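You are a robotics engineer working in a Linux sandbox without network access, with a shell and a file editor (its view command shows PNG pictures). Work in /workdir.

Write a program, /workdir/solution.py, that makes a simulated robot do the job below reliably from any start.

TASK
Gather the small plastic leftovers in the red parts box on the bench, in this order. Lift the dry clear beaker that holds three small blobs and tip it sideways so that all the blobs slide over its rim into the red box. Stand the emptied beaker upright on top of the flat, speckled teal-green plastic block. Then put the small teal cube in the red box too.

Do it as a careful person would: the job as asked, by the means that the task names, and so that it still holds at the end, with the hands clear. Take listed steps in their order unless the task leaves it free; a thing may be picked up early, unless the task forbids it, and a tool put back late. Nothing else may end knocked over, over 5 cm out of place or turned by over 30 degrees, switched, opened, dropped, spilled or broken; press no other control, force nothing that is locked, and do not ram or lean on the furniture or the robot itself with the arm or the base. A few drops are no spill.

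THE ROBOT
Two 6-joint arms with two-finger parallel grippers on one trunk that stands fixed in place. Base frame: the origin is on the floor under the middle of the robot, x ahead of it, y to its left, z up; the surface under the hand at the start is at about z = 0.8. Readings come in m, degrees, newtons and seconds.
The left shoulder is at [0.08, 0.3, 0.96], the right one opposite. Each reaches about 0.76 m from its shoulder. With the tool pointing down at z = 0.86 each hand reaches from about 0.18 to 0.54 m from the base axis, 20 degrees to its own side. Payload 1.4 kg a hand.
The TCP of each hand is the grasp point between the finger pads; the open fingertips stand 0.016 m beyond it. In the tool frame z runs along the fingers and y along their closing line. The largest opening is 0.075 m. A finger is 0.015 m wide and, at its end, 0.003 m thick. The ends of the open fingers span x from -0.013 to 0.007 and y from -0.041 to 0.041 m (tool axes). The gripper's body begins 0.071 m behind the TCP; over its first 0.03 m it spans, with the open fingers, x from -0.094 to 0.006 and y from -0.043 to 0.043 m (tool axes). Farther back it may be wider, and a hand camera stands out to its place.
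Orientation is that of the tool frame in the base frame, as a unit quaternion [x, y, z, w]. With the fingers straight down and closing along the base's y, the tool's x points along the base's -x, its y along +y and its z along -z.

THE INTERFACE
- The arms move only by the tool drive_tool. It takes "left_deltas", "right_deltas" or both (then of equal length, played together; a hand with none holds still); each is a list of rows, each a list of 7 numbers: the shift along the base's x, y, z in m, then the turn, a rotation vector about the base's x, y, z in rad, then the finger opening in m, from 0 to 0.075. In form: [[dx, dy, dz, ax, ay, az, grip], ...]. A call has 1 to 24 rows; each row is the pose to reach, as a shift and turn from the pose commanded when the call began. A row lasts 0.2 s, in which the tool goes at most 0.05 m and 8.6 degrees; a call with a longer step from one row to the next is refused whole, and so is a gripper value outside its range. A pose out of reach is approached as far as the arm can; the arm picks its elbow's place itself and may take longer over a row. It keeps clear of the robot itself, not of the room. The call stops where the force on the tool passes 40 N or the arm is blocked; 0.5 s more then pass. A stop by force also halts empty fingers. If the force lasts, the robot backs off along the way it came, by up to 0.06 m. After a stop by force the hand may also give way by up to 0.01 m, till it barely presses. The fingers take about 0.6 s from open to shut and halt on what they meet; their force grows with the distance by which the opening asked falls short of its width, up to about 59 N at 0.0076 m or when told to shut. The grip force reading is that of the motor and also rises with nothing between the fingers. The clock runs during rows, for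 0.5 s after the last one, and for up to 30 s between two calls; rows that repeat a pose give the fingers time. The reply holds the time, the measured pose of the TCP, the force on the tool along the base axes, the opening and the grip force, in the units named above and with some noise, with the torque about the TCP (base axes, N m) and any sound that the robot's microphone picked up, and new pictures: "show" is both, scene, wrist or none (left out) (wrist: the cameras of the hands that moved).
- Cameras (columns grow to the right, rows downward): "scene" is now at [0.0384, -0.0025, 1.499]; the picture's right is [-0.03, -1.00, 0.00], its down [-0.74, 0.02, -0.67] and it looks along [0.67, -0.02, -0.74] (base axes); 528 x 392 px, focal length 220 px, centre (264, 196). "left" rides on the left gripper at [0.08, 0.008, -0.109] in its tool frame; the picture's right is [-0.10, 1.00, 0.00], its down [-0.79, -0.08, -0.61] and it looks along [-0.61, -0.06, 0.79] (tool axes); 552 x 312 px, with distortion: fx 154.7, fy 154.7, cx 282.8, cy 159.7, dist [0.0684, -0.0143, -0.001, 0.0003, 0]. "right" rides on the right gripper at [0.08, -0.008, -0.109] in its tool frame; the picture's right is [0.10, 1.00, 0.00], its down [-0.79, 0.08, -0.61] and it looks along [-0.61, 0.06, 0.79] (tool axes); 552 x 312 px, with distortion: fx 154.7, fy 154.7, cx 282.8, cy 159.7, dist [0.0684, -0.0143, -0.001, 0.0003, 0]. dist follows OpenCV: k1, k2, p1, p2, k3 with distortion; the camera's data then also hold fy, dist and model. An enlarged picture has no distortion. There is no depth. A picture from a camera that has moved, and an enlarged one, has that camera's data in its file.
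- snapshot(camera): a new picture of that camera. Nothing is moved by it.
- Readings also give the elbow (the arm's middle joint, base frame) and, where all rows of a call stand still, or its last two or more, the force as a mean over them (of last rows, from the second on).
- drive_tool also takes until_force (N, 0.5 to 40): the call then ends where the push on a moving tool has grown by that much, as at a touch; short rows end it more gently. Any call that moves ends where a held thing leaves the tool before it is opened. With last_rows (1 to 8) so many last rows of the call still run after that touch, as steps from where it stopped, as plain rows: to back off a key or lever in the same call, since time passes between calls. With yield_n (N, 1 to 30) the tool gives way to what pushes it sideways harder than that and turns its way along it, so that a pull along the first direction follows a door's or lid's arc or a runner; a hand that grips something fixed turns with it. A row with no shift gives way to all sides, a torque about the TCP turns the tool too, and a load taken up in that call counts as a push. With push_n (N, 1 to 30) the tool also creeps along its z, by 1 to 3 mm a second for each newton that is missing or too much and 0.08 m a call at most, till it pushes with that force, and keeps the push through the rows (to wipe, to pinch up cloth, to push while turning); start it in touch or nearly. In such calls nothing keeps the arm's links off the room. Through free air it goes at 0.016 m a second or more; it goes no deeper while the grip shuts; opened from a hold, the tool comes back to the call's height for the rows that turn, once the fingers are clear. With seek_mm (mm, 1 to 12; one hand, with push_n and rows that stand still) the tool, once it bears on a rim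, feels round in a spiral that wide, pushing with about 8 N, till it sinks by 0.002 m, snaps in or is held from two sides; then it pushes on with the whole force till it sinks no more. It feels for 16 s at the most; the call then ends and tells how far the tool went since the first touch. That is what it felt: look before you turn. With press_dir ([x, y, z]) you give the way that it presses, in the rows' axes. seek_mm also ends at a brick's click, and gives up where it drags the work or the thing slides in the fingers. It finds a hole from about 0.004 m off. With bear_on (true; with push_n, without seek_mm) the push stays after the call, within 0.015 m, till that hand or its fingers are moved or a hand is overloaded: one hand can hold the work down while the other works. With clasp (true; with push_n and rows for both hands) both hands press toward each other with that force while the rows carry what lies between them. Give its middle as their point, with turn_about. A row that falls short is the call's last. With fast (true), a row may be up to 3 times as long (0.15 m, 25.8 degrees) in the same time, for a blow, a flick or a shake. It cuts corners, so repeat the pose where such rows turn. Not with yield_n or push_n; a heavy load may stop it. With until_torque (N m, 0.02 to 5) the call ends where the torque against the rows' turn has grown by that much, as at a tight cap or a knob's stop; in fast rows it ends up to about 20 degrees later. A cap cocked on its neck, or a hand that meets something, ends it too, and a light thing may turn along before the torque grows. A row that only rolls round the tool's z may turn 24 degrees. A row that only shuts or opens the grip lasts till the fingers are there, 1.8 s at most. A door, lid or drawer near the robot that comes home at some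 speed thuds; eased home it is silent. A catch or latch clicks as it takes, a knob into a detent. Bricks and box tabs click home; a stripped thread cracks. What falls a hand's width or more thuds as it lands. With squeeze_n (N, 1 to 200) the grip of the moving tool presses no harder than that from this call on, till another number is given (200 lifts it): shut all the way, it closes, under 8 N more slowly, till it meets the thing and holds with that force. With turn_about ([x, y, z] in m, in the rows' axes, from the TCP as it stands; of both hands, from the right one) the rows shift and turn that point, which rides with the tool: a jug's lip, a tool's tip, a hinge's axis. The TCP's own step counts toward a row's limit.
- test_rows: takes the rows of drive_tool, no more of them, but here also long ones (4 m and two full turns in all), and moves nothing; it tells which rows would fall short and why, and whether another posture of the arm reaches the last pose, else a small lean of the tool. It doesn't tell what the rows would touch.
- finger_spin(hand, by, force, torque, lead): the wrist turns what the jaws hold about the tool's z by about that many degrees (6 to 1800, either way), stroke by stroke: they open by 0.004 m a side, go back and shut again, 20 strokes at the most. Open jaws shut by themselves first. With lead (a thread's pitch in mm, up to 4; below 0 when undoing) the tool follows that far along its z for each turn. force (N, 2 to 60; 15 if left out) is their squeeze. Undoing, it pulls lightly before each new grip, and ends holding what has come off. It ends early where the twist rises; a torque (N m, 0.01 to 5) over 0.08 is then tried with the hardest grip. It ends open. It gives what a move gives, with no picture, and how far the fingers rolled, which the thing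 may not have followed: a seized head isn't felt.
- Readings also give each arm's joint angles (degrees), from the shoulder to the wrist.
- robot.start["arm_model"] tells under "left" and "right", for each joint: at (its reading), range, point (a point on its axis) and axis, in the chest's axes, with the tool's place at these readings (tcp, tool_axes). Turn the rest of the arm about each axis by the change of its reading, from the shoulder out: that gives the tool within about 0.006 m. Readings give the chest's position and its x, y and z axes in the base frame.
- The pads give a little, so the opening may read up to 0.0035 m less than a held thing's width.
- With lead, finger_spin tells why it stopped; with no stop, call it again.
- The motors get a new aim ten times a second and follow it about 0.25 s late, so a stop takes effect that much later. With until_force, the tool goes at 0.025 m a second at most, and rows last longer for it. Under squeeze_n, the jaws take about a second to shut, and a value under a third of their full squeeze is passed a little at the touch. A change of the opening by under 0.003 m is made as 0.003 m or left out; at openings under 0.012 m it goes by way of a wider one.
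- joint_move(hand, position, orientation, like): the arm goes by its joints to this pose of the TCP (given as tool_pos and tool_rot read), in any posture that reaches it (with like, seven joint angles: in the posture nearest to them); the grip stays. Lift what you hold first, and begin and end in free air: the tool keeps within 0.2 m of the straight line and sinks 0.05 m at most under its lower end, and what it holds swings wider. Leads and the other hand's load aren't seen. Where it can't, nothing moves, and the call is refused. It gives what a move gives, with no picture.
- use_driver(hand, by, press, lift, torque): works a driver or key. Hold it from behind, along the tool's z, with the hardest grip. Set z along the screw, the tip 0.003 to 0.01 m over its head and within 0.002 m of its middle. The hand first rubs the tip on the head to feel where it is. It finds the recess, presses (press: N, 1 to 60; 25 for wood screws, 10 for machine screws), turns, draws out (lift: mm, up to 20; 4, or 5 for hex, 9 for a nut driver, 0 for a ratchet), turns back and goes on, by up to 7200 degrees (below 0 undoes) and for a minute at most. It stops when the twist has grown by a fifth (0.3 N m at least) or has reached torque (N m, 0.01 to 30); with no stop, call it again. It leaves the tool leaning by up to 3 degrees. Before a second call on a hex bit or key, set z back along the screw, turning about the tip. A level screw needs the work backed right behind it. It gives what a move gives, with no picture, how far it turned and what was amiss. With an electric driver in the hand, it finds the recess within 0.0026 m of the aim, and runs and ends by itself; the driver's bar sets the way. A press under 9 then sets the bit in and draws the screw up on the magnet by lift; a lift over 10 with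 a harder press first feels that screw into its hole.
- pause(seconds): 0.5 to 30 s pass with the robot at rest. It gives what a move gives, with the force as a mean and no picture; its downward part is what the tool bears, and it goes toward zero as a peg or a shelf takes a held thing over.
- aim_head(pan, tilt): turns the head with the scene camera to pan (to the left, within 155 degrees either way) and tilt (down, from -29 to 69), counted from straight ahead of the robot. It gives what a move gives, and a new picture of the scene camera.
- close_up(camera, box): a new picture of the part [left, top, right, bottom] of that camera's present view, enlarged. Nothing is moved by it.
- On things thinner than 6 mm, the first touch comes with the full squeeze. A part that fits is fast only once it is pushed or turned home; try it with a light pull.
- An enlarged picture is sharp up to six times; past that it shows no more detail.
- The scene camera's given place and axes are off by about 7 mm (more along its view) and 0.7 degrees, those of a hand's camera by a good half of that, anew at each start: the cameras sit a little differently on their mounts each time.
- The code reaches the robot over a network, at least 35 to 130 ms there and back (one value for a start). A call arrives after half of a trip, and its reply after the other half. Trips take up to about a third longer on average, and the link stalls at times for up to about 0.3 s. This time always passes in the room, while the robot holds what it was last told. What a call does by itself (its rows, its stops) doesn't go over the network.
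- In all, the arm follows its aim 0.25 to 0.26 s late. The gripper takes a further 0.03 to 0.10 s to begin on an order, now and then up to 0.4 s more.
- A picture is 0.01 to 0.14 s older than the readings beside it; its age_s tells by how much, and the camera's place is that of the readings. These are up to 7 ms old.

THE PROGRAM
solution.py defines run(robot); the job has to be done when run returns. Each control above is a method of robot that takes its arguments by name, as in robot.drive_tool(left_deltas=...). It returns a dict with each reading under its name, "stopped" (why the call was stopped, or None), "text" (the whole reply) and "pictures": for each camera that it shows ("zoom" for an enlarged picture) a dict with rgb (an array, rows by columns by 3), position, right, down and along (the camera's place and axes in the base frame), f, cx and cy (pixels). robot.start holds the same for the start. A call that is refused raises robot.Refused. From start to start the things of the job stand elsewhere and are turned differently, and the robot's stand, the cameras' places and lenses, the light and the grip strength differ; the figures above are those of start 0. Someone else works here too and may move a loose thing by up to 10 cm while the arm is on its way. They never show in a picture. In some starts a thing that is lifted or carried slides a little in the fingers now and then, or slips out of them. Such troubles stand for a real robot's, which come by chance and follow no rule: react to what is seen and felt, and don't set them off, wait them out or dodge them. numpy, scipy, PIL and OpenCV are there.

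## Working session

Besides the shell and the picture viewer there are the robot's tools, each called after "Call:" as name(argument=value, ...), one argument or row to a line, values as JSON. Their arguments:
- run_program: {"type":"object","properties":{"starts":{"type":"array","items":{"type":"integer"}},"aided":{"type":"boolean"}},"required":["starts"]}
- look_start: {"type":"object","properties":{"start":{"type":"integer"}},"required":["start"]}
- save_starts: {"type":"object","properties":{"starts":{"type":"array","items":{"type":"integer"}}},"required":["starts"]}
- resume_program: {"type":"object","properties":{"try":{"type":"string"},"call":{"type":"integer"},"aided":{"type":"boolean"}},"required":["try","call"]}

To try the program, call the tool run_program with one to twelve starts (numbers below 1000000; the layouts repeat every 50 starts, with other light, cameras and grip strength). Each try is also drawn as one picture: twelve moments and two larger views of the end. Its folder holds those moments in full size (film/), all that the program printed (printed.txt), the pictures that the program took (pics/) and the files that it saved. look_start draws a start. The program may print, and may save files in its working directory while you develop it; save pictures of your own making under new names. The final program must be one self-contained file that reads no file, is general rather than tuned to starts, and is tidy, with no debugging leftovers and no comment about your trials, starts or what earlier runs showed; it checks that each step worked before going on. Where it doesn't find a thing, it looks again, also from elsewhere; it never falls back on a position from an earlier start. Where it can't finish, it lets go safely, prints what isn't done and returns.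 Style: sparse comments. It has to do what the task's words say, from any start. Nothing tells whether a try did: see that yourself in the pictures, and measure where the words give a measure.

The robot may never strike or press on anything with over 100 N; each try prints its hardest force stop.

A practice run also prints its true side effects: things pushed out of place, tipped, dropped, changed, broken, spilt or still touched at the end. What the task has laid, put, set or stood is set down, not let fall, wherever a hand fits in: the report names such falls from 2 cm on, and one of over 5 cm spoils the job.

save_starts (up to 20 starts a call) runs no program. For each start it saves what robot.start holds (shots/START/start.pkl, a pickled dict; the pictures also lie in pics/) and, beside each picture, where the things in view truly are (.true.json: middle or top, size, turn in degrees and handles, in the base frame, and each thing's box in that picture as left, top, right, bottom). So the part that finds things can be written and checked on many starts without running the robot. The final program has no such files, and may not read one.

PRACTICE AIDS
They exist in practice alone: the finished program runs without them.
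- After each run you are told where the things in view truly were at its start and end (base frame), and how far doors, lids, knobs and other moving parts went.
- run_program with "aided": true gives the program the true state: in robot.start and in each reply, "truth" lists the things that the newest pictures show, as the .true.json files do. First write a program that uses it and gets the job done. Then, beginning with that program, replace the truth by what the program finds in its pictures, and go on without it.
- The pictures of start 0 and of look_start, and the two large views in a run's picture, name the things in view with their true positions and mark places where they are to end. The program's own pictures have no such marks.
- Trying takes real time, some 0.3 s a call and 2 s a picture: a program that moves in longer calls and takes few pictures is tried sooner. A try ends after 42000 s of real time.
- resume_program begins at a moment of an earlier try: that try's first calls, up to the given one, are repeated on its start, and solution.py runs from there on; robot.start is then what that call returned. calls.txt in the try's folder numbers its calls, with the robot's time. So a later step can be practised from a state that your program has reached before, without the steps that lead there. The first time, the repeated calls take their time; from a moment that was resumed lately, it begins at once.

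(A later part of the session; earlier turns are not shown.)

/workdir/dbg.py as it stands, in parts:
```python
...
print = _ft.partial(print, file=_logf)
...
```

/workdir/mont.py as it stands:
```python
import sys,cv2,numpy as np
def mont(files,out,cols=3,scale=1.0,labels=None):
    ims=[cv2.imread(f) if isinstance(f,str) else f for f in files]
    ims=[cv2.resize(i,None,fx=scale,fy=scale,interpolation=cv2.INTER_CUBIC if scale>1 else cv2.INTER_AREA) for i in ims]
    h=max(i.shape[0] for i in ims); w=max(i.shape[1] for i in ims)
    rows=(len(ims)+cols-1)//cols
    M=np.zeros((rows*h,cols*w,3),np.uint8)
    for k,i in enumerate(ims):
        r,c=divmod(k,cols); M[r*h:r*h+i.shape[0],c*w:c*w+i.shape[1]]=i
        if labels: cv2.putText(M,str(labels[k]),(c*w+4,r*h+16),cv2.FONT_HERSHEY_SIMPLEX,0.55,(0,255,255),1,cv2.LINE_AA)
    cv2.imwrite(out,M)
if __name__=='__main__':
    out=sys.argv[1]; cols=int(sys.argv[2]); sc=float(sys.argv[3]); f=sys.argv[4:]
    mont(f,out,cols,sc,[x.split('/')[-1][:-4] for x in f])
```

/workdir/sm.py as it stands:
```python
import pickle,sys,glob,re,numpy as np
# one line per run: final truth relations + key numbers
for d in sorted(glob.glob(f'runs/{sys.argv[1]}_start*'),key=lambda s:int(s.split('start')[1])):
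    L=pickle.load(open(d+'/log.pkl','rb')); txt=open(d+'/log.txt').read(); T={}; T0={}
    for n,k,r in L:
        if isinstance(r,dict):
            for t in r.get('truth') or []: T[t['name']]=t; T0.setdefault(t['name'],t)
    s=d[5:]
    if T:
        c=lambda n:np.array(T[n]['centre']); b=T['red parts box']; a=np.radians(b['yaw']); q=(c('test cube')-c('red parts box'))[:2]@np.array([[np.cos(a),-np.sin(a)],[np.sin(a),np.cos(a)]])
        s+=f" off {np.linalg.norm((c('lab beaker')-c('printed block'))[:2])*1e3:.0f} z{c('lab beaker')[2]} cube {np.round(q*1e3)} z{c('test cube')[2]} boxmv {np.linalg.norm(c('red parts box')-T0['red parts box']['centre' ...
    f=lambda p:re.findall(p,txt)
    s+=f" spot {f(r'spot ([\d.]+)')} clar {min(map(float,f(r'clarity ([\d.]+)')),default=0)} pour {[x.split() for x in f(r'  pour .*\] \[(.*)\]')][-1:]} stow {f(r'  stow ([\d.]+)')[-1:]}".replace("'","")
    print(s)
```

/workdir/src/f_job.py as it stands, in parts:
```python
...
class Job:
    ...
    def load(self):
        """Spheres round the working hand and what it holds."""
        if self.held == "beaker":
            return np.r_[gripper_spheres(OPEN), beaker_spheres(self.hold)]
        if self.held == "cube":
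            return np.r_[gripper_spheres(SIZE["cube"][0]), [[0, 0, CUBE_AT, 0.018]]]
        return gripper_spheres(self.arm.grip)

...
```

```bash
cd /workdir && sed -n 270,520p src/f_job.py; cat dbg.py; cat lg.sh tb.sh; python sm.py 013
```

```text
        least, best = UNFIT, None
        for hand in hands:
            for hold in HOLDS:
                cost, yaw, _ = plan_grasp(self.belief, room, hand, hold, foot, spout)
                cost = 2 * cost + plan_grasp(self.belief, room, hand, hold, top)[0] + 300 * hold.at[2]
                if cost < least and not self.poured:
                    cost += plan_pour(self.belief, room, hand, hold)[0]
                if cost < least:
                    least, best = cost, (hand, hold, yaw)
        if best is None:
            raise Setback("there is no safe way to handle the beaker")
        return best

    def line_up(self, yaw):
        """Makes sure that the beaker stands just ahead of the open fingers, and refines its place."""
        foot, axes = self.belief.foot("beaker"), turn(yaw * UP)
        self.look("beaker", must_show=False)
        view = self.close_up(self.arm.hand, foot + 0.045 * UP, 0.85)
        foot = self.belief.foot("beaker")
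        seen, frame, clarity = fit_glass(view, foot, axes, (0.004, 0.003, 0.003), (1, 1.5))
        shift = seen - foot + 0.06 * (frame[:, 2] - UP)
        if clarity < 0.3 or np.any(np.abs(shift @ axes) > (0.012, 0.008, 0.012)):
            raise Setback("the beaker is not where it was")
        self.belief.x[self.belief.index["beaker"][:2]] += 0.6 * shift[:2]

    def take_beaker(self):
        self.arm = arm = self.arms[self.plan_beaker(SIDE)[0]]
        self.take_bearings()
        _, self.hold, yaw = self.plan_beaker([arm.hand])
        R = tool_frame(yaw, self.hold.pitch)

        def goal(short=0.0):
            p = upright(self.belief.foot("beaker"), yaw, self.hold)[0]
            return p + short * (stand_off(p, yaw) - p)

        self.look_at("beaker", self.belief.foot("beaker") + RIM * UP, yaw, 58, 0.17)
        arm.travel(goal(1) + 0.04 * UP, R, self.room(), self.load())
        for short, pace, sideways in ((1, 0.4, 0.002), (0.57, 0.25, 0.0015)):
            arm.line(goal(short), R, pace=pace, rest=3)
            arm.settle(goal(short), R, (0.004, sideways, 0.004))
            self.line_up(yaw)
        arm.settle(goal(0.57), R, (0.005, 0.0008, 0.004))
        arm.line(goal(), R, pace=0.2, rest=2)
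        arm.settle(goal(), R, (0.002, 0.001, 0.003))
        self.first_hold = self.hold
        if not self.grasp("beaker", 30):
            self.back_off(goal(), yaw)
            raise Setback("the fingers missed the beaker")
        arm.rise(goal()[2] + 0.09)
        self.check_hold()
        self.measure_hold(self.snapshot(arm.hand))

    def tip(self, pour, first, last, **options):
        self.arm.follow(*tipped(pour, self.hold, np.linspace(first, last, 40)[1:]), **options)

    def reach_box(self):
        """Brings the beaker half tipped over the box; plans anew if it has slid by then."""
        for _ in range(3):
            hold, room = self.hold, self.room()
            cost, pour = plan_pour(self.belief, room, self.arm.hand, hold)
            if cost > AWKWARD and has_slid(self.first_hold, hold):
                self.put_back()
                raise Setback("the beaker has to be taken anew")
            if cost >= UNFIT:
                raise Setback("there is no safe way to pour")
            self.arm.travel(*tipped(pour, hold, 35), room, self.load())
            self.tip(pour, 35, 58, pace=0.6, rest=3)
            lip = unplaced(pour.lip, self.belief["box"])
            self.look("box", must_show=False)
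            if not has_slid(hold, self.hold):
                return pour._replace(lip=placed(lip, self.belief["box"]))
        raise Setback("the beaker keeps sliding")

    def pour(self):
        pour = self.reach_box()
        self.tip(pour, 58, 92, pace=0.5)
        self.arm.settle(*tipped(pour, self.hold, 92), (0.005, 0.005, 0.005))
        self.pours += 1
        self.tip(pour, 92, pour.angle, pace=0.25, rest=6)
        views = []
        for first, last in ((pour.angle, 55), (55, 35)):
            self.tip(pour, first, last, pace=0.7, rest=2)
            foot, axes = self.held_beaker()
            views.append(self.close_up(self.arm.hand, foot + 0.01 * axes[:, 2], 0.65))
        self.check_hold()
        self.measure_hold(self.snapshot(self.arm.hand))
        foot, axes = self.held_beaker()
        arc = heading(pour.way + np.arange(-50, 51, 10))
        corner = np.concatenate([r * arc + z * UP for r in (0.012, 0.029) for z in (0.004, 0.011)])
        if lasting_spot(*views, foot + corner @ axes.T) > 0.5:
            if self.pours < POURS:
                raise Setback("a blob is still in the beaker")
            print("Not sure that the beaker is empty")
        self.poured = True

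    def plan_stand(self, foot):
        cost, yaw, lean = plan_grasp(self.belief, self.room(), self.arm.hand, self.hold, foot, leans=range(-10, 11, 5))
        if cost >= UNFIT:
            raise Setback("there is no safe way to stand the beaker")
        return yaw, lean

    def stand_on(self, place, name):
        """Stands the beaker at place(), as a last look at the named thing tells it."""
        for _ in range(3):
            hold = self.hold
            yaw, lean = self.plan_stand(place())
            p, R = upright(place(), yaw, hold, lean)
            self.arm.travel(p + 0.07 * UP, R, self.room(), self.load())
            self.arm.line(p + 0.04 * UP, R, pace=0.3, rest=3)
            self.look(name, must_show=False)
            if not has_slid(hold, self.hold):
                return self.set_down(*upright(place(), yaw, self.hold, lean))
        raise Setback("the beaker keeps sliding")

    def stand_beaker(self):
        def top():
            return self.belief.foot("block") + BLOCK_TOP * UP

        self.look_at("block", top(), self.plan_stand(top())[0], max(50, self.hold.pitch + 10), 0.22)
        self.stand_on(top, "block")

    # The cube

    def plan_cube(self):
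        cost, p, R, self.arm.grip = plan_pick(self.belief, self.room("cube"), self.arm.hand)
        if cost >= UNFIT:
            raise Setback("there is no safe way to the cube")
        return p - self.belief.foot("cube"), R

    def take_cube(self):
        room = self.room("cube")
        upright = SHAPE["cube"] + (CUBE_AT - 0.0125) * UP
        costs = {hand: plan_pick(self.belief, room, hand)[0] + plan_stow(self.belief, room, hand, upright)[0]
                 for hand in SIDE}
        self.arm = arm = self.arms[min(costs, key=costs.get)]
        self.map_contents(self.take_bearings())
        offset, R = self.plan_cube()
        self.look_at("cube", self.belief.foot("cube") + offset, azimuth(np.cross(R[:, 1], UP)), 75, 0.22)
        offset, R = self.plan_cube()
        arm.travel(self.belief.foot("cube") + offset + 0.075 * UP, R, self.room(), self.load())
        arm.line(self.belief.foot("cube") + offset + 0.035 * UP, R, pace=0.3, rest=3)
        self.look("cube")
        p = self.belief.foot("cube") + offset
        arm.settle(p + 0.03 * UP, R, (0.003, 0.003, 0.01))
        arm.line(p + 0.001 * UP, R, pace=0.2, rest=2)
        arm.settle(p, R, (0.003, 0.004, 0.0025))
        p, R = arm.pose()
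        corners = (placed(SHAPE["cube"], self.belief["cube"]) - p) @ R
        self.cube = corners - [0, corners[:, 1].mean(), 0]
        if not self.grasp("cube", 25):
            raise Setback("the fingers missed the cube")
        arm.rise(BENCH + 0.12)
        self.check_hold()

    def look_into_box(self, point):
        return self.look_at("box", point, azimuth(point - shoulder(self.arm.hand)), 84, 0.24)

    def stow_cube(self):
        arm = self.arm
        self.map_contents(self.look_into_box(self.belief.foot("box") + 0.01 * UP))
        cost, p, R = plan_stow(self.belief, self.room(), arm.hand, self.cube)
        if cost >= UNFIT:
            raise Setback("there is no safe way into the box")
        arm.travel(p + 0.085 * UP, R, self.room(), self.load(), rest=3)
        p = unplaced(p, self.belief["box"])
        self.look("box")
        p = placed(p, self.belief["box"])
        arm.line(p + 0.05 * UP, R, pace=0.3, rest=2)
        arm.settle(p + 0.05 * UP, R, (0.002, 0.002, 0.01))
        self.set_down(p, R)
        self.confirm_cube(p + R @ self.cube.mean(0), 0.016)

    def confirm_cube(self, point, half):
        point = np.append(point[:2], BENCH + 0.022)
        for look in (lambda: self.snapshot(self.arm.hand), lambda: self.look_into_box(point)):
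            view = look()
            if np.sum(view.at(view.score["cube"], grid(point, half, 0.001)) > 0.5) > 200:
                self.stowed = True
                return
        raise Setback("the cube does not show in the box")

    # The whole

    def notice_loss(self):
        self.readings.update(self.robot.pause(seconds=1.0))
        if not self.holds(self.held):
            name, self.held = self.held, None
            p = self.arm.pose()[0]
            self.belief.restart(name, p * [1, 1, 0])
            if name == "cube" and over(p, "box", self.belief["box"], -0.01):
                self.arm.rise(BENCH + 0.13)
                self.confirm_cube(p, 0.04)

    def advance(self):
        """Does the next open step; tells whether the job was found complete."""
        if self.held:
            self.notice_loss()
        self.stand_aside()
        self.survey()
        if self.held == "cube" or self.stood and not self.stowed:
            if not self.held:
                self.take_cube()
            self.stow_cube()
        elif not self.stood:
            if not self.held:
                self.take_beaker()
            if not self.poured:
                self.pour()
            self.stand_beaker()
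        else:
            return True
        return False

    def put_back(self):
        if self.held and self.holds(self.held):
            self.arm.rise(BENCH + 0.18)
            if self.held == "beaker":
                self.stand_on(lambda: self.belief.foot("beaker"), None)
            else:
                p, R = self.taken_at
                self.arm.travel(p + 0.08 * UP, R, self.room(), self.load())
                self.set_down(p, R)

    def attempt(self, step):
        try:
            return step()
        except (Setback, self.robot.Refused) as trouble:
            print(f"Setback: {trouble}")
            self.belief.doubt_hands()
            return False

    def work(self):
        if any(self.attempt(self.advance) for _ in range(ROUNDS)):
            return
        self.attempt(self.put_back)
        self.attempt(self.stand_aside)
        steps = {"pouring the blobs into the box": self.poured, "standing the beaker on the block": self.stood,
                 "putting the cube in the box": self.stowed}
        print("Not done:", ", ".join(step for step, done in steps.items() if not done) or "the last check")


def run(robot):
    Job(robot).work()


import pickle as _pickle, functools as _ft, traceback as _tb
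_real_print = print
_logf = open("log.txt", "w", buffering=1)
print = _ft.partial(print, file=_logf)
np.set_printoptions(precision=4, suppress=True, linewidth=200)


class _Proxy:
    def __init__(s, robot):
        s._r = robot; s.start = robot.start; s.Refused = robot.Refused; s.log = [("start", {}, robot.start)]
    def __getattr__(s, name):
        def call(**kw):
            try:
                r = getattr(s._r, name)(**kw)
            except s._r.Refused as e:
                print("REFUSED", name, e); s.log.append((name, kw, str(e))); raise
            s.log.append((name, kw, r))
            if name == "drive_tool":
                h = "left" if "left_deltas" in kw else "right"; rows = kw[h + "_deltas"]
                print(f"#{len(s.log)-1} t{r['time_s']} {h[0]} n{len(rows)} d{np.round(np.array(rows[-1][:3])*1000,1)} p{r[h+'_tool_pos']} q{np.round(np.delete(r[h+'_joint angles'],2)).astype(int)} F{r[h+'_wrist_force']} gap {r[h+'_finger_gap']} {r[h+'_grasp_force']}", r["stopped"] or "")
            else:
                print(f"#{len(s.log)-1} {name}")
            return r
        return call


def _wrap(cls, name, after):
    f = getattr(cls, name) if cls else globals()[name]
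    def g(*a, **k):
        r = f(*a, **k); after(r, *a, **k); return r
    setattr(cls, name, g) if cls else globals().__setitem__(name, g)


_wrap(Belief, "agreement", lambda r, b, v, n: print("  agree", {k: np.round(x, 2).tolist() for k, x in r.items()}, "J", np.round(b[v.camera + " joints"], 1) if v.camera in SIDE else "", "L", np.round(b[v.camera + " local"] * [1, 1, 1, 1e3, 1e3, 1e3], 1) if v.camera in SIDE else ""))
_wrap(Job, "survey", lambda r, j: print("  survey", {n: np.round(j.belief[n], 3).tolist() for n in j.standing}, j.belief.beaker_base, j.stood))
_wrap(Job, "plan_beaker", lambda r, j, h: print("  plan_beaker", r))
_wrap(Arm, "settle", lambda r, a, p, R, *x, **k: print("  settled", np.round((a.pose()[0] - p) * 1000, 1), "side", round((a.pose()[0] - p) @ R[:, 1] * 1000, 1), np.round(turn_between(R, a.pose()[1]), 1)))
_wrap(None, "plan_stow", lambda r, b, *a: print("  stow", round(r[0], 1), np.round(unplaced(r[1], b["box"]), 3), np.round(r[2][:, 2], 2)))
_pp = plan_pour
def plan_pour(b, *a):
    r = _pp(b, *a)
    if _tb.extract_stack()[-2].name != "plan_beaker": print("  pour", round(r[0], 1), np.round(unplaced(r[1].lip, b["box"]), 3), np.round(r[1][1:]))
    return r
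_wrap(None, "fit_glass", lambda r, v, foot, axes, *a: print("  glass", np.round((r[0] + .066 * r[1][:, 2] - foot - .066 * axes[:, 2]) @ axes * 1000, 1), "tilt", round(np.degrees(np.arccos(r[1][2, 2])), 1), "clarity", round(r[2], 2)))
_wrap(Job, "measure_hold", lambda r, j, v: print("  hold", np.round(j.hold.at * 1000, 1), round(j.hold.pitch, 1)))
_wrap(None, "lasting_spot", lambda r, *a: print("  spot", round(r, 2)))
for _n in ("take_beaker", "pour", "stand_beaker", "take_cube", "stow_cube"):
    def _mk(n):
        f = getattr(Job, n)
        def g(*a, **k):
            print("==", n); return f(*a, **k)
        setattr(Job, n, g)
    _mk(_n)
_run = run


def run(robot):
    p = _Proxy(robot)
    try:
        _run(p)
        _real_print(" | ".join(l.strip() for l in open("log.txt") if l.startswith(("Setback", "Not done")))[:400])
    except Exception:
        _tb.print_exc(file=_logf); _real_print(_tb.format_exc()[-600:])
    finally:
        if type(robot).__name__ != "Replay":
            _pickle.dump(p.log, open("log.pkl", "wb"))
#!/bin/bash
# lg.sh RUN : condensed log with call numbers
awk '/^#/{split($1,a,"#"); n=a[2]; if ($0 ~ /stopped/) print; next} {print n, $0}' runs/$1/log.txt | grep -v "settled" | sed 's/np.float64//g; s/ J \[.*//; s/array//; s/, /,/g' | tr -d "'" | cut -c1-${2:-150}
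python tt.py $1 $2 ${4:-beaker} $3 | grep drive | sed 's/drive_tool//;s/centre//;s/foot_top_z//' | tr -d "{}':" | cut -c1-150
013_start4 off 5 z0.869 cube [-51.   1.] z0.818 boxmv 2 spot [0.09] clar 0.57 pour [[-15., -40., 130.]] stow [6.6]
013_start6 off 7 z0.869 cube [18. 38.] z0.815 boxmv 0 spot [0.12] clar 0.58 pour [[-76., -40., 130.]] stow [3.8]
013_start7 off 6 z0.869 cube [ 40. -54.] z0.815 boxmv 1 spot [0.23] clar 0.53 pour [[93., 20., 130.]] stow [3.5]
013_start9 off 4 z0.869 cube [33. 52.] z0.815 boxmv 0 spot [0.07] clar 0.59 pour [[49., 40., 130.]] stow [6.2]
013_start10 off 6 z0.869 cube [ 34. -41.] z0.815 boxmv 3 spot [0.23] clar 0.53 pour [[-63., -60., 120.]] stow [9.2]
013_start12 off 6 z0.869 cube [-37.  21.] z0.815 boxmv 0 spot [0.11] clar 0.55 pour [[-25., -40., 130.]] stow [7.3]
013_start13 off 14 z0.869 cube [-41.  -7.] z0.815 boxmv 0 spot [0.0] clar 0.49 pour [[88., 30., 130.]] stow [0.7]
013_start31 off 9 z0.869 cube [-15.  21.] z0.815 boxmv 1 spot [0.1] clar 0.56 pour [[39., 50., 130.]] stow [19.9]
013_start32 off 7 z0.869 cube [ 2. 37.] z0.815 boxmv 0 spot [0.1] clar 0.57 pour [[-17., -50., 120.]] stow [18.8]
013_start36 off 4 z0.869 cube [ 20. -30.] z0.821 boxmv 2 spot [0.05] clar 0.53 pour [[-28., -50., 120.]] stow [18.7]
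```

```bash
cd /workdir && ls runs/013_start32 && grep -n -A40 "== stow_cube" runs/013_start32/log.txt | sed 's/np.float64//g' | cut -c1-190; echo; grep -B4 "Setback" runs/013_start31/log.txt | cut -c1-200
```

```text
calls.txt
film
film.png
log.pkl
log.txt
pics
printed.txt
solution.py
112:== stow_cube
113-#68 t121.3 r n11 d[ 37.5 -31.3  66.6] p[0.5776, -0.1732, 0.9743] q[14 42 51 55 90  2] F[2.4, 1.1, -0.8] gap 0.0245 20.9 
114-#69 snapshot
115-  agree {'box': [0.85, 0.0, 72.0]} J [ 0.1  0.2  0.2  1.6 -0.  -1.9] L [ 0.2 -0.   0.  -0.7  1.1  0.3]
116-  stow 18.8 [0.    0.035 0.047] [ 0.8   0.19 -0.57]
117-#70 t124.3 r n9 d[133.2  50.8 -41.7] p[0.7133, -0.1265, 0.9485] q[15 58 44 21 92  3] F[2.4, -0.9, 1.2] gap 0.0245 21.4 
118-#71 snapshot
119-  agree {'box': [1.0, 0.0, 64.0]} J [ 0.   0.2  0.2  1.6 -0.1 -2. ] L [ 0.  -0.  -0.  -0.4 -0.9  0.1]
120-#72 t126.7 r n8 d[ -3.2   4.9 -44. ] p[0.7114, -0.1217, 0.9095] q[16 59 50 14 93  4] F[-3.6, -2.3, 1.1] gap 0.0245 20.7 
121-  settled [ 1.3 -0.1  3.7] side -0.4 [ 0.2 -0.5 -0.3]
122-#73 t128.9 r n8 d[ -1.1   0.6 -37.1] p[0.7109, -0.1206, 0.8738] q[16 60 55  8 92  4] F[0.7, 0.3, 1.7] gap 0.0245 21.0 
123-  settled [0.6 0.9 2. ] side 0.8 [ 0.1 -0.2  0. ]
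124-#74 t130.3 r n4 d[ 0.1 -2.9 -4.8] p[0.7096, -0.1223, 0.8661] q[16 61 56  7 92  4] F[0.2, -0.4, 1.4] gap 0.0245 20.7 
125-#75 t131.8 r n5 d[ 2.4  3.8 -2.4] p[0.7133, -0.1195, 0.8653] q[16 61 55  6 92  4] F[-0.4, -1.2, 2.2] gap 0.0245 21.3 
126-#76 t133.6 r n5 d[0. 0. 0.] p[0.7128, -0.1197, 0.8638] q[16 62 55  6 92  3] F[-3.4, -1.1, 1.3] gap 0.0396 0.1 
127-#77 t137.0 r n14 d[-0.2 -0.1 79.9] p[0.7119, -0.1198, 0.9417] q[16 59 41 23 92  4] F[-8.0, -2.6, -1.0] gap 0.0396 0.1 
128-#78 snapshot
129-#79 t138.7 r n5 d[-21.7  -6.   56. ] p[0.693, -0.1247, 0.9883] q[16 52 44 27 92  4] F[8.2, 2.0, 1.1] gap 0.0396 0.1 
130-#80 t142.7 r n17 d[-367.9 -298.1   81.1] p[0.3252, -0.4231, 1.0733] q[-25 -10  94  66  90   0] F[3.8, -0.3, 2.2] gap 0.0396 0.0 
131-#81 t144.5 r n5 d[0. 0. 0.] p[0.3247, -0.4227, 1.0735] q[-25 -10  94  66  90   0] F[2.6, -1.0, 2.7] gap 0.0745 0.0 
132-#82 close_up
133-#83 close_up
134-#84 close_up
135-  survey {'box': [0.735, -0.143, 59.75], 'block': [0.358, 0.016, 88.402], 'beaker': [0.364, 0.021, 270.0]} 0.022 True

  hold [ 0.3  0.  63.3] 29.4
  agree {'block': [0.95, 0.0, 19.0]} J [ 0.5  1.3 -1.2  4.3  1.1  0.7] L [-0.1  0.1  0.  -0.6 -4.8 -0.4]
#43 t83.5 r n22 d[-13.4  -5.2 -60.5] p[0.4699, 0.299, 0.9104] q[56 76 22 18 89  0] F[4.7, 6.3, 2.8] gap 0.0679 28.2 
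#44 t86.0 r n10 d[-12.4 -16.1 -39.6] p[0.467, 0.297, 0.9076] q[56 74 25 16 89  0] F[0.6, 0.0, 4.9] gap 0.0679 28.5 
Setback: the right arm did not finish its move (it fell short)
--
#49 close_up
  survey {'box': [0.7, -0.07, 176.739], 'block': [0.468, 0.297, 35.546], 'cube': [0.354, 0.056, 77.554]} 0.0 False
== stand_beaker
#50 t101.3 r n23 d[ 45.3 624.7 -73.8] p[0.4258, 0.1372, 1.0109] q[ 53  33  68  30 106  21] F[-3.6, -5.0, -3.1] gap 0.0679 28.8 
Setback: the right arm did not finish its move (it fell short)
```

```bash
cd /workdir && cat pv.py tt.py rep.py lib.py
```

```text
import pickle,sys,cv2,numpy as np
from mont import mont
# pv.py run cols scale calls...
L=pickle.load(open(f'runs/{sys.argv[1]}/log.pkl','rb')); cols=int(sys.argv[2]); sc=float(sys.argv[3])
sel=[int(a) for a in sys.argv[4:] if '-' not in a]+[i for a in sys.argv[4:] if '-' in a for i in range(int(a.split('-')[0]),int(a.split('-')[1])+1)]
ims=[];lab=[]
for i,(n,k,r) in enumerate(L):
    if i and isinstance(r,dict) and (not sel or i in sel):
        for c,p in (r.get('pictures') or {}).items():
            im=np.ascontiguousarray(p['rgb'][:,:,::-1])
            if k.get('camera') in('left','right'): im=np.ascontiguousarray(im[::-1,::-1])
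            ims.append(im); lab.append(f"{i} {k.get('camera',c)}")
mont(ims,'v/a.png',cols,sc,lab)
from lib import *
log=pickle.load(open(f'runs/{sys.argv[1]}/log.pkl','rb')); h=sys.argv[2]; name=TN.get(sys.argv[3],sys.argv[3])
a,b=map(int,sys.argv[4].split('-'))
for i in range(a,b+1):
    n,kw,r=log[i]
    if not isinstance(r,dict): continue
    for t in r.get('truth') or []:
        if t['name']==name:
            s=''
            if h+'_tool_pos' in r:
                p,R=tool(r,h); s=f"tool {p} in tool {np.round((np.array(t['centre'])-p)@R*1000,1)}"
            print(i,n,{k:v for k,v in t.items() if k not in('name','box','size')},s)
# replay a run with its own solution.py; returns records of each picture with corrected camera
import pickle,os,sys,numpy as np
class Refused(Exception): pass
class Replay:
    Refused=Refused
    def __init__(s,log): s.log=log; s.start=log[0][2]; s.i=0
    def __getattr__(s,name):
        def call(**kw):
            s.i+=1
            if s.i>=len(s.log): raise KeyboardInterrupt
            n,k,r=s.log[s.i]; assert n==name,(s.i,n,name)
            if isinstance(r,str): raise Refused(r)
            return r
        return call
def load(run):
    ns={}; cwd=os.getcwd(); src=open(f'/workdir/runs/{run}/solution.py').read()
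    os.makedirs('/tmp/rep',exist_ok=True); os.chdir('/tmp/rep'); exec(compile(src,'sol','exec'),ns); os.chdir(cwd)
    return ns,Replay(pickle.load(open(f'/workdir/runs/{run}/log.pkl','rb')))
def records(run):
    f=f'/workdir/runs/{run}/rec.pkl'
    if os.path.exists(f): return pickle.load(open(f,'rb'))
    ns,rb=load(run); J=ns['Job']; recs=[]; views=[]
    def wrap(name):
        g=getattr(J,name)
        def w(job,*a,**k):
            v=g(job,*a,**k); cam=v.camera
            rec=dict(i=rb.i,kind=name,cam=cam,position=v.position,axes=v.axes,held=job.held,pitch=getattr(job,'pitch',None),hold=getattr(job,'hold',None) and tuple(job.hold),gains=job.gains[cam],
                tool=job.arms[cam].pose() if cam!='scene' else None,things={n:job.belief[n].copy() for n in job.standing},base=job.belief.beaker_base)
            if name=='look': recs[:]=[r for r in recs if r['i']!=rb.i]
            recs.append(rec); return v
        setattr(J,name,w)
    for n in ('snapshot','close_up','look'): wrap(n)
    try: J(rb).work()
    except KeyboardInterrupt: pass
    pickle.dump(recs,open(f,'wb')); return recs
import glob,pickle,json,sys,os,time
for f in sorted(glob.glob('/workdir/src/[a-y]_*.py')): exec(compile(open(f).read(),f,'exec'))
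from mont import mont
np.set_printoptions(precision=4,suppress=True,linewidth=200)
TN={'box':'red parts box','block':'printed block','cube':'test cube','beaker':'lab beaker'}
def truth(T):
    D={t['name']:t for t in T}
    return {k:np.array([*D[v]['centre'][:2],D[v]['yaw']+(180 if k=='beaker' else 0)]) for k,v in TN.items() if v in D}
def shot_truth(s): return truth(json.load(open(f'/workdir/shots/{s%50}/pics/000_scene.true.json'))['things'])
def bgr(v,S=1): return cv2.resize(np.nan_to_num(v.rgb[:,:,::-1]).astype(np.uint8),None,fx=S,fy=S,interpolation=cv2.INTER_CUBIC)
def dots(im,uv,S,col=(0,255,0),r=1):
    for u in uv*S:
        if np.isfinite(u).all() and np.abs(u).max()<5000: cv2.circle(im,(int(u[0]),int(u[1])),r,col,-1)
def show(b,v,names,S=1):
    im=bgr(v,S)
    for m in b.marks(v,names):
        uv=b.pixels(v,[m]); o=b.offsets(v,m,3); ok=np.abs(o)<1+0.0008*m[3]
        dots(im,uv[ok],S); dots(im,uv[~ok],S,(255,0,255))
    return im
def tool(r,h): return np.array(r[h+'_tool_pos']),Rotation.from_quat(r[h+'_tool_rot']).as_matrix()
def perr(e,t,n):
    m={'box':180,'block':180,'cube':90,'beaker':360}[n]
    return np.round([*((e[:2]-t[:2])*1000),(e[2]-t[2]+m/2)%m-m/2],1)
def views(run,want=lambda r:True):
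    import rep
    log=pickle.load(open(f'/workdir/runs/{run}/log.pkl','rb'))
    for r in rep.records(run):
        if want(r):
            reply=log[r['i']][2]; v=View(list(reply['pictures'].values())[0],r['cam'],None,r['gains']); v.position,v.axes=r['position'],r['axes']
            yield r,v,{t['name']:t for t in reply.get('truth') or []}
```

```bash
cd /workdir && ./tb.sh 013_start32 right 68-79 cube; python pv.py 013_start32 3 1 69 71 78; cat runs/013_start32/printed.txt | head -20
```

```text
68   [0.581, -0.173, 0.964], yaw 104.0, tilt 8,  [0.95, 0.978] tool [ 0.5776 -0.1732  0.9743] in tool [ 2.5 -0.7 10.5]
70   [0.721, -0.129, 0.937], yaw 102.0, tilt 34,  [0.92, 0.955] tool [ 0.7133 -0.1265  0.9485] in tool [ 5.9 -4.3 12. ]
72   [0.719, -0.125, 0.899], yaw 102.0, tilt 34,  [0.881, 0.916] tool [ 0.7114 -0.1217  0.9095] in tool [ 5.1 -5.1 11.3]
73   [0.719, -0.124, 0.863], yaw 102.0, tilt 33,  [0.845, 0.88] tool [ 0.7109 -0.1206  0.8738] in tool [ 5.  -5.3 11.8]
74   [0.717, -0.124, 0.855], yaw 102.0, tilt 33,  [0.838, 0.872] tool [ 0.7096 -0.1223  0.8661] in tool [ 5.5 -3.5 11.8]
75   [0.721, -0.123, 0.854], yaw 103.0, tilt 34,  [0.837, 0.872] tool [ 0.7133 -0.1195  0.8653] in tool [ 5.8 -5.4 11.7]
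76   [0.71, -0.123, 0.815], yaw 88.0, tilt 90,  [0.803, 0.828] tool [ 0.7128 -0.1197  0.8638] in tool [43.  -4.2 23.2]
77   [0.71, -0.123, 0.815], yaw 88.0, tilt 90,  [0.803, 0.828] tool [ 0.7119 -0.1198  0.9417] in tool [107.5  -6.5  66.9]
79   [0.71, -0.123, 0.815], yaw 88.0, tilt 90,  [0.803, 0.828] tool [ 0.693  -0.1247  0.9883] in tool [136.4  -7.3 108. ]
```

View /workdir/v/a.png

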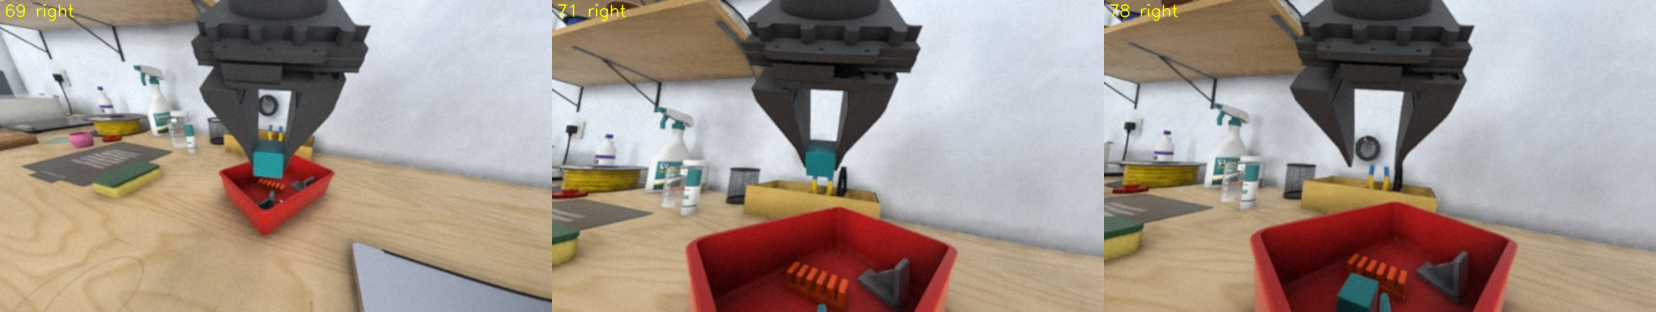

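```bash
cd /workdir && sed -n '/== stand_beaker/,/== take_cube/p' runs/013_start31/log.txt | sed 's/np.float64//g' | cut -c1-160; grep plan_beaker runs/013_start31/log.txt | cut -c1-200
```

```text
== stand_beaker
#38 t72.6 r n21 d[-348.8  497.5   -8.8] p[0.2818, 0.2827, 1.0076] q[69 46 47 34 88 -2] F[-3.6, -6.6, -3.2] gap 0.0686 27.9 
#39 snapshot
  glass [ 0.6  0.1 -0.6] tilt 16.8 clarity 0.58
  hold [-2.4 -0.  64.7] 24.8
  agree {'block': [1.0, 0.0, 25.0]} J [ 0.5  0.7 -0.4  4.1  1.2  0.9] L [-0.1  0.1  0.1 -0.1 -0.6 -1.2]
#40 t75.5 r n9 d[186.    2.8 -97.3] p[0.4682, 0.2943, 0.9331] q[55 72 24 19 89 -1] F[-2.0, -3.8, -0.1] gap 0.0679 28.2 
#41 t78.1 r n10 d[ 5.3  6.  27.4] p[0.4705, 0.2927, 0.9161] q[55 71 30 14 89 -1] F[1.6, 0.3, -2.1] gap 0.0679 28.2 
#42 snapshot
  glass [-2.9 -0.3  1.3] tilt 0.4 clarity 0.66
  hold [ 0.3  0.  63.3] 29.4
  agree {'block': [0.95, 0.0, 19.0]} J [ 0.5  1.3 -1.2  4.3  1.1  0.7] L [-0.1  0.1  0.  -0.6 -4.8 -0.4]
#43 t83.5 r n22 d[-13.4  -5.2 -60.5] p[0.4699, 0.299, 0.9104] q[56 76 22 18 89  0] F[4.7, 6.3, 2.8] gap 0.0679 28.2 
#44 t86.0 r n10 d[-12.4 -16.1 -39.6] p[0.467, 0.297, 0.9076] q[56 74 25 16 89  0] F[0.6, 0.0, 4.9] gap 0.0679 28.5 
Setback: the right arm did not finish its move (it fell short)
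#45 pause
#46 t90.4 r n11 d[-26.2 -38.   94.3] p[0.4234, 0.2338, 0.9185] q[56 55 51 24 89  0] F[6.2, 7.0, -1.5] gap 0.0678 28.0 
#47 t95.6 r n23 d[ -39.4 -720.4  153. ] p[0.3824, -0.4822, 1.0822] q[-32 -18 114  26  85  -3] F[4.0, -2.8, 2.9] gap 0.0678 27.8 
#48 close_up
#49 close_up
  survey {'box': [0.7, -0.07, 176.739], 'block': [0.468, 0.297, 35.546], 'cube': [0.354, 0.056, 77.554]} 0.0 False
== stand_beaker
#50 t101.3 r n23 d[ 45.3 624.7 -73.8] p[0.4258, 0.1372, 1.0109] q[ 53  33  68  30 106  21] F[-3.6, -5.0, -3.1] gap 0.0679 28.8 
Setback: the right arm did not finish its move (it fell short)
#51 pause
#52 t107.3 r n19 d[ -34.6 -591.6   89.9] p[0.3916, -0.4512, 1.0964] q[-24 -21 115  25  91   1] F[2.1, -0.5, 2.0] gap 0.068 29.3 
#53 close_up
#54 close_up
  survey {'box': [0.7, -0.07, 176.754], 'block': [0.468, 0.297, 35.492], 'cube': [0.354, 0.056, 77.567]} 0.0 False
== stand_beaker
#55 t112.9 r n22 d[134.8 570.5 -95. ] p[0.5247, 0.1158, 1.0074] q[42 47 45 36 90  1] F[-4.5, -4.2, -2.2] gap 0.0682 29.4 
#56 snapshot
  glass [ 10.9   0.2 -15.5] tilt 0.8 clarity 0.62
  hold [-8.1 -0.  80.5] 39.8
  agree {'box': [1.0, 0.0, 32.0], 'block': [0.83, 0.0, 35.0]} J [ 0.6  1.2 -0.7  3.7  1.4  0.4] L [-0.1  0.  -0.1 -0.   0.9  0.3]
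#57 t115.7 r n8 d[-73.9 150.6 -80.4] p[0.4559, 0.266, 0.9305] q[55 70 23 31 88 -1] F[-5.7, -7.9, -0.6] gap 0.0682 29.9 
#58 t118.1 r n9 d[ 8.3 16.9 50.6] p[0.4634, 0.2825, 0.9651] q[55 69 23 25 88  0] F[5.6, 6.2, -1.8] gap 0.0682 29.8 
#59 snapshot
  glass [ 0.6 -0.1 -1.2] tilt 9.0 clarity 0.63
  hold [-8.9  0.  81.7] 39.3
  agree {'block': [0.8, 0.0, 10.0]} J [ 0.3  1.3 -1.   4.1  0.9  0. ] L [-0.1 -0.1 -0.1  1.4 -0.7 -0.3]
#60 t122.9 r n19 d[ -6.4   2.5 -20.2] p[0.4559, 0.284, 0.9345] q[56 64 39 13 89  0] F[5.9, 8.8, -0.3] gap 0.0682 29.6 
#61 t124.3 r n4 d[ 3.6  1.3 14.6] p[0.4593, 0.2858, 0.9503] q[56 63 38 12 89  0] F[7.2, 10.8, -1.1] gap 0.0682 29.5 
  settled [1.9 0.2 4.9] side -1.5 [ 0.6 -0.6 -0.2]
#62 t126.3 r n7 d[ -3.7   1.4 -16.6] p[0.4565, 0.2868, 0.9493] q[56 63 39 13 89  0] F[-3.6, -4.6, -1.5] gap 0.0682 29.8 
#63 snapshot
  glass [0.1 0.1 0. ] tilt 10.3 clarity 0.64
  hold [-9.  -0.  81.6] 39.1
#64 t128.3 r n5 d[0. 0. 0.] p[0.4572, 0.2889, 0.952] q[56 63 38 12 89  0] F[2.4, 3.0, 0.5] gap 0.075 0.0 
#65 t133.7 r n24 d[-17.2 -25.7   5.9] p[0.4408, 0.2647, 0.9518] q[56 52 59  2 89  0] F[5.6, 7.7, -0.5] gap 0.075 0.0 
#66 t134.5 r n1 d[0. 0. 0.] p[0.4408, 0.2647, 0.9516] q[56 52 59  2 89  0] F[5.4, 7.3, 0.4] gap 0.075 0.1 
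#67 t137.3 r n11 d[-25.3 -38.3  27.6] p[0.4148, 0.2277, 0.9818] q[56 38 77 -3 90  1] F[4.1, 4.8, 1.4] gap 0.075 0.0 
#68 t138.4 r n3 d[ 0.8  1.2 26.7] p[0.4166, 0.2287, 1.005] q[56 38 74  0 89  1] F[4.3, 6.3, -1.5] gap 0.075 0.1 
#69 t143.3 r n21 d[ -94.8 -646.9   56.3] p[0.3234, -0.4171, 1.0779] q[-24 -12  95  66  91   1] F[2.6, -0.6, 2.3] gap 0.075 0.1 
#70 close_up
#71 close_up
#72 close_up
  survey {'box': [0.7, -0.07, 176.827], 'block': [0.467, 0.297, 35.378], 'cube': [0.354, 0.055, 77.535], 'beaker': [0.47, 0.303, 45.0]} 0.022 True
== take_cube
  plan_beaker ('right', Hold(at=array([-0.002,  0.   ,  0.066]), pitch=26), np.float64(34.65011724432469))
  plan_beaker ('right', Hold(at=array([-0.002,  0.   ,  0.066]), pitch=26), np.float64(34.477216039823226))
```

```bash
cd /workdir && cat > t25.py <<'E'
from lib import *
for d in sorted(glob.glob('runs/01[23]_start*')):
    L=pickle.load(open(d+'/log.pkl','rb'))
    prev=None; seq=[]
    for i,(n,k,r) in enumerate(L):
        if n!='drive_tool' or not isinstance(r,dict): continue
        h='left' if 'left_deltas' in k else 'right'; rows=np.array(k[h+'_deltas'])
        T={t['name']:t for t in r.get('truth') or []}
        gap=r[h+'_finger_gap']; nm='lab beaker' if rows[-1,6]==0 and gap>.05 else 'test cube'
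        z=r[h+'_tool_pos'][2]
        if rows[-1,6]>0 and np.abs(rows[:,:6]).max()==0 and seq:
            print(d[5:],seq[-1][0][:4],' '.join(s for _,s in seq[-7:])); seq=[]
        if rows[-1,6]==0 and prev is not None and len(rows)<=7 and np.abs(rows[-1,:3]).max()<.013 and np.abs(rows[:,:6]).max()>0:
            lo=T[nm].get('foot_top_z',[np.nan])[0] if nm in T else np.nan
            seq.append((nm,f"[{rows[-1,2]*1e3:.0f} {(z-prev)*1e3:.1f} F{r[h+'_wrist_force'][2]:.0f} h{(lo-.8)*1e3:.0f}]"))
        elif rows[-1,6]==0: seq=[]
        prev=z
E
python t25.py
```

```text
012_start1 lab  [-7 -7.3 F1 h28] [-7 -6.3 F1 h22] [-7 0.2 F2 h21]
012_start1 test [-9 -9.4 F2 h4] [-9 -1.5 F5 h3]
012_start10 lab  [-5 -5.3 F1 h28] [-5 -5.0 F2 h24] [-5 -1.8 F3 h21] [-2 -0.1 F2 h21]
012_start11 lab  [-7 -6.5 F1 h27] [-7 -5.0 F2 h22] [-6 0.1 F3 h22]
012_start11 test [-2 -2.4 F2 h34] [-8 -7.3 F3 h27] [-9 -9.2 F1 h17] [-10 -10.4 F2 h7] [-9 -1.5 F3 h6]
012_start28 lab  [-6 -6.8 F1 h31] [-7 -7.8 F1 h23] [-8 -0.7 F3 h21]
012_start28 test [-10 -10.7 F2 h20] [-11 -11.6 F2 h8] [-6 -5.2 F2 h3] [-11 -0.4 F3 h3]
012_start31 lab  [-3 -6.0 F0 h6] [-12 -3.8 F2 h-1] [-5 0.0 F2 h-1]
012_start33 lab  [-7 -3.3 F1 h35] [-6 -4.3 F1 h30] [-5 -7.0 F1 h23] [-7 -1.5 F1 h22]
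012_start33 test [-2 -3.7 F1 h34] [-3 -4.9 F1 h29] [-12 -8.8 F1 h20] [-9 -4.0 F2 h17] [-3 -1.0 F2 h16]
013_start10 lab  [-5 -4.6 F1 h22] [-5 0.2 F2 h22]
013_start10 test [-8 -8.7 F1 h16] [-9 -7.8 F1 h9] [-8 -3.3 F1 h6] [-4 -0.9 F2 h5]
013_start12 lab  [-5 -2.6 F1 h29] [-9 -7.9 F1 h22] [-6 0.1 F3 h21]
013_start12 test [-6 -7.4 F2 h20] [-2 -4.8 F0 h15] [-12 -7.0 F2 h8] [-2 -4.7 F2 h3] [-8 -0.3 F3 h3]
013_start13 lab  [-9 -0.4 F1 h21]
013_start13 test [-6 -7.6 F2 h5] [-3 -1.9 F2 h3] [-9 -0.5 F6 h3]
013_start31 test [-11 -12.6 F0 h28] [-13 -10.4 F2 h17] [-11 -5.3 F2 h12] [-5 -0.4 F3 h12]
013_start32 lab  [-5 -4.8 F2 h31] [-5 -5.4 F0 h26] [-5 -4.0 F1 h22] [-5 0.5 F3 h21]
013_start32 test [-5 -7.7 F1 h38] [-2 -0.8 F2 h37]
013_start36 lab  [-6 -5.5 F2 h30] [-5 -5.6 F2 h24] [-6 -2.0 F2 h22] [-5 -0.3 F2 h22]
013_start36 test [-2 -1.4 F2 h13]
013_start4 lab  [-4 -4.7 F1 h32] [-9 -5.9 F2 h26] [-3 -3.9 F0 h22] [-7 0.0 F2 h21]
013_start6 lab  [-5 -4.4 F2 h21] [-4 0.3 F3 h21]
013_start6 test [-6 -6.6 F0 h11] [-6 -6.2 F1 h4] [-8 -2.2 F3 h3] [-5 -0.7 F5 h3]
013_start7 lab  [-7 -6.5 F1 h28] [-6 -5.4 F2 h22] [-6 0.7 F3 h22]
013_start7 test [-9 -8.3 F0 h8] [-8 -4.9 F2 h3] [-6 -0.4 F4 h3]
013_start9 lab  [-10 -4.3 F-0 h32] [-5 -3.8 F1 h28] [-5 -4.6 F2 h24] [-6 -2.8 F2 h22] [-1 0.1 F1 h22]
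013_start9 test [-6 -9.6 F1 h3] [-10 -0.6 F2 h3]
```

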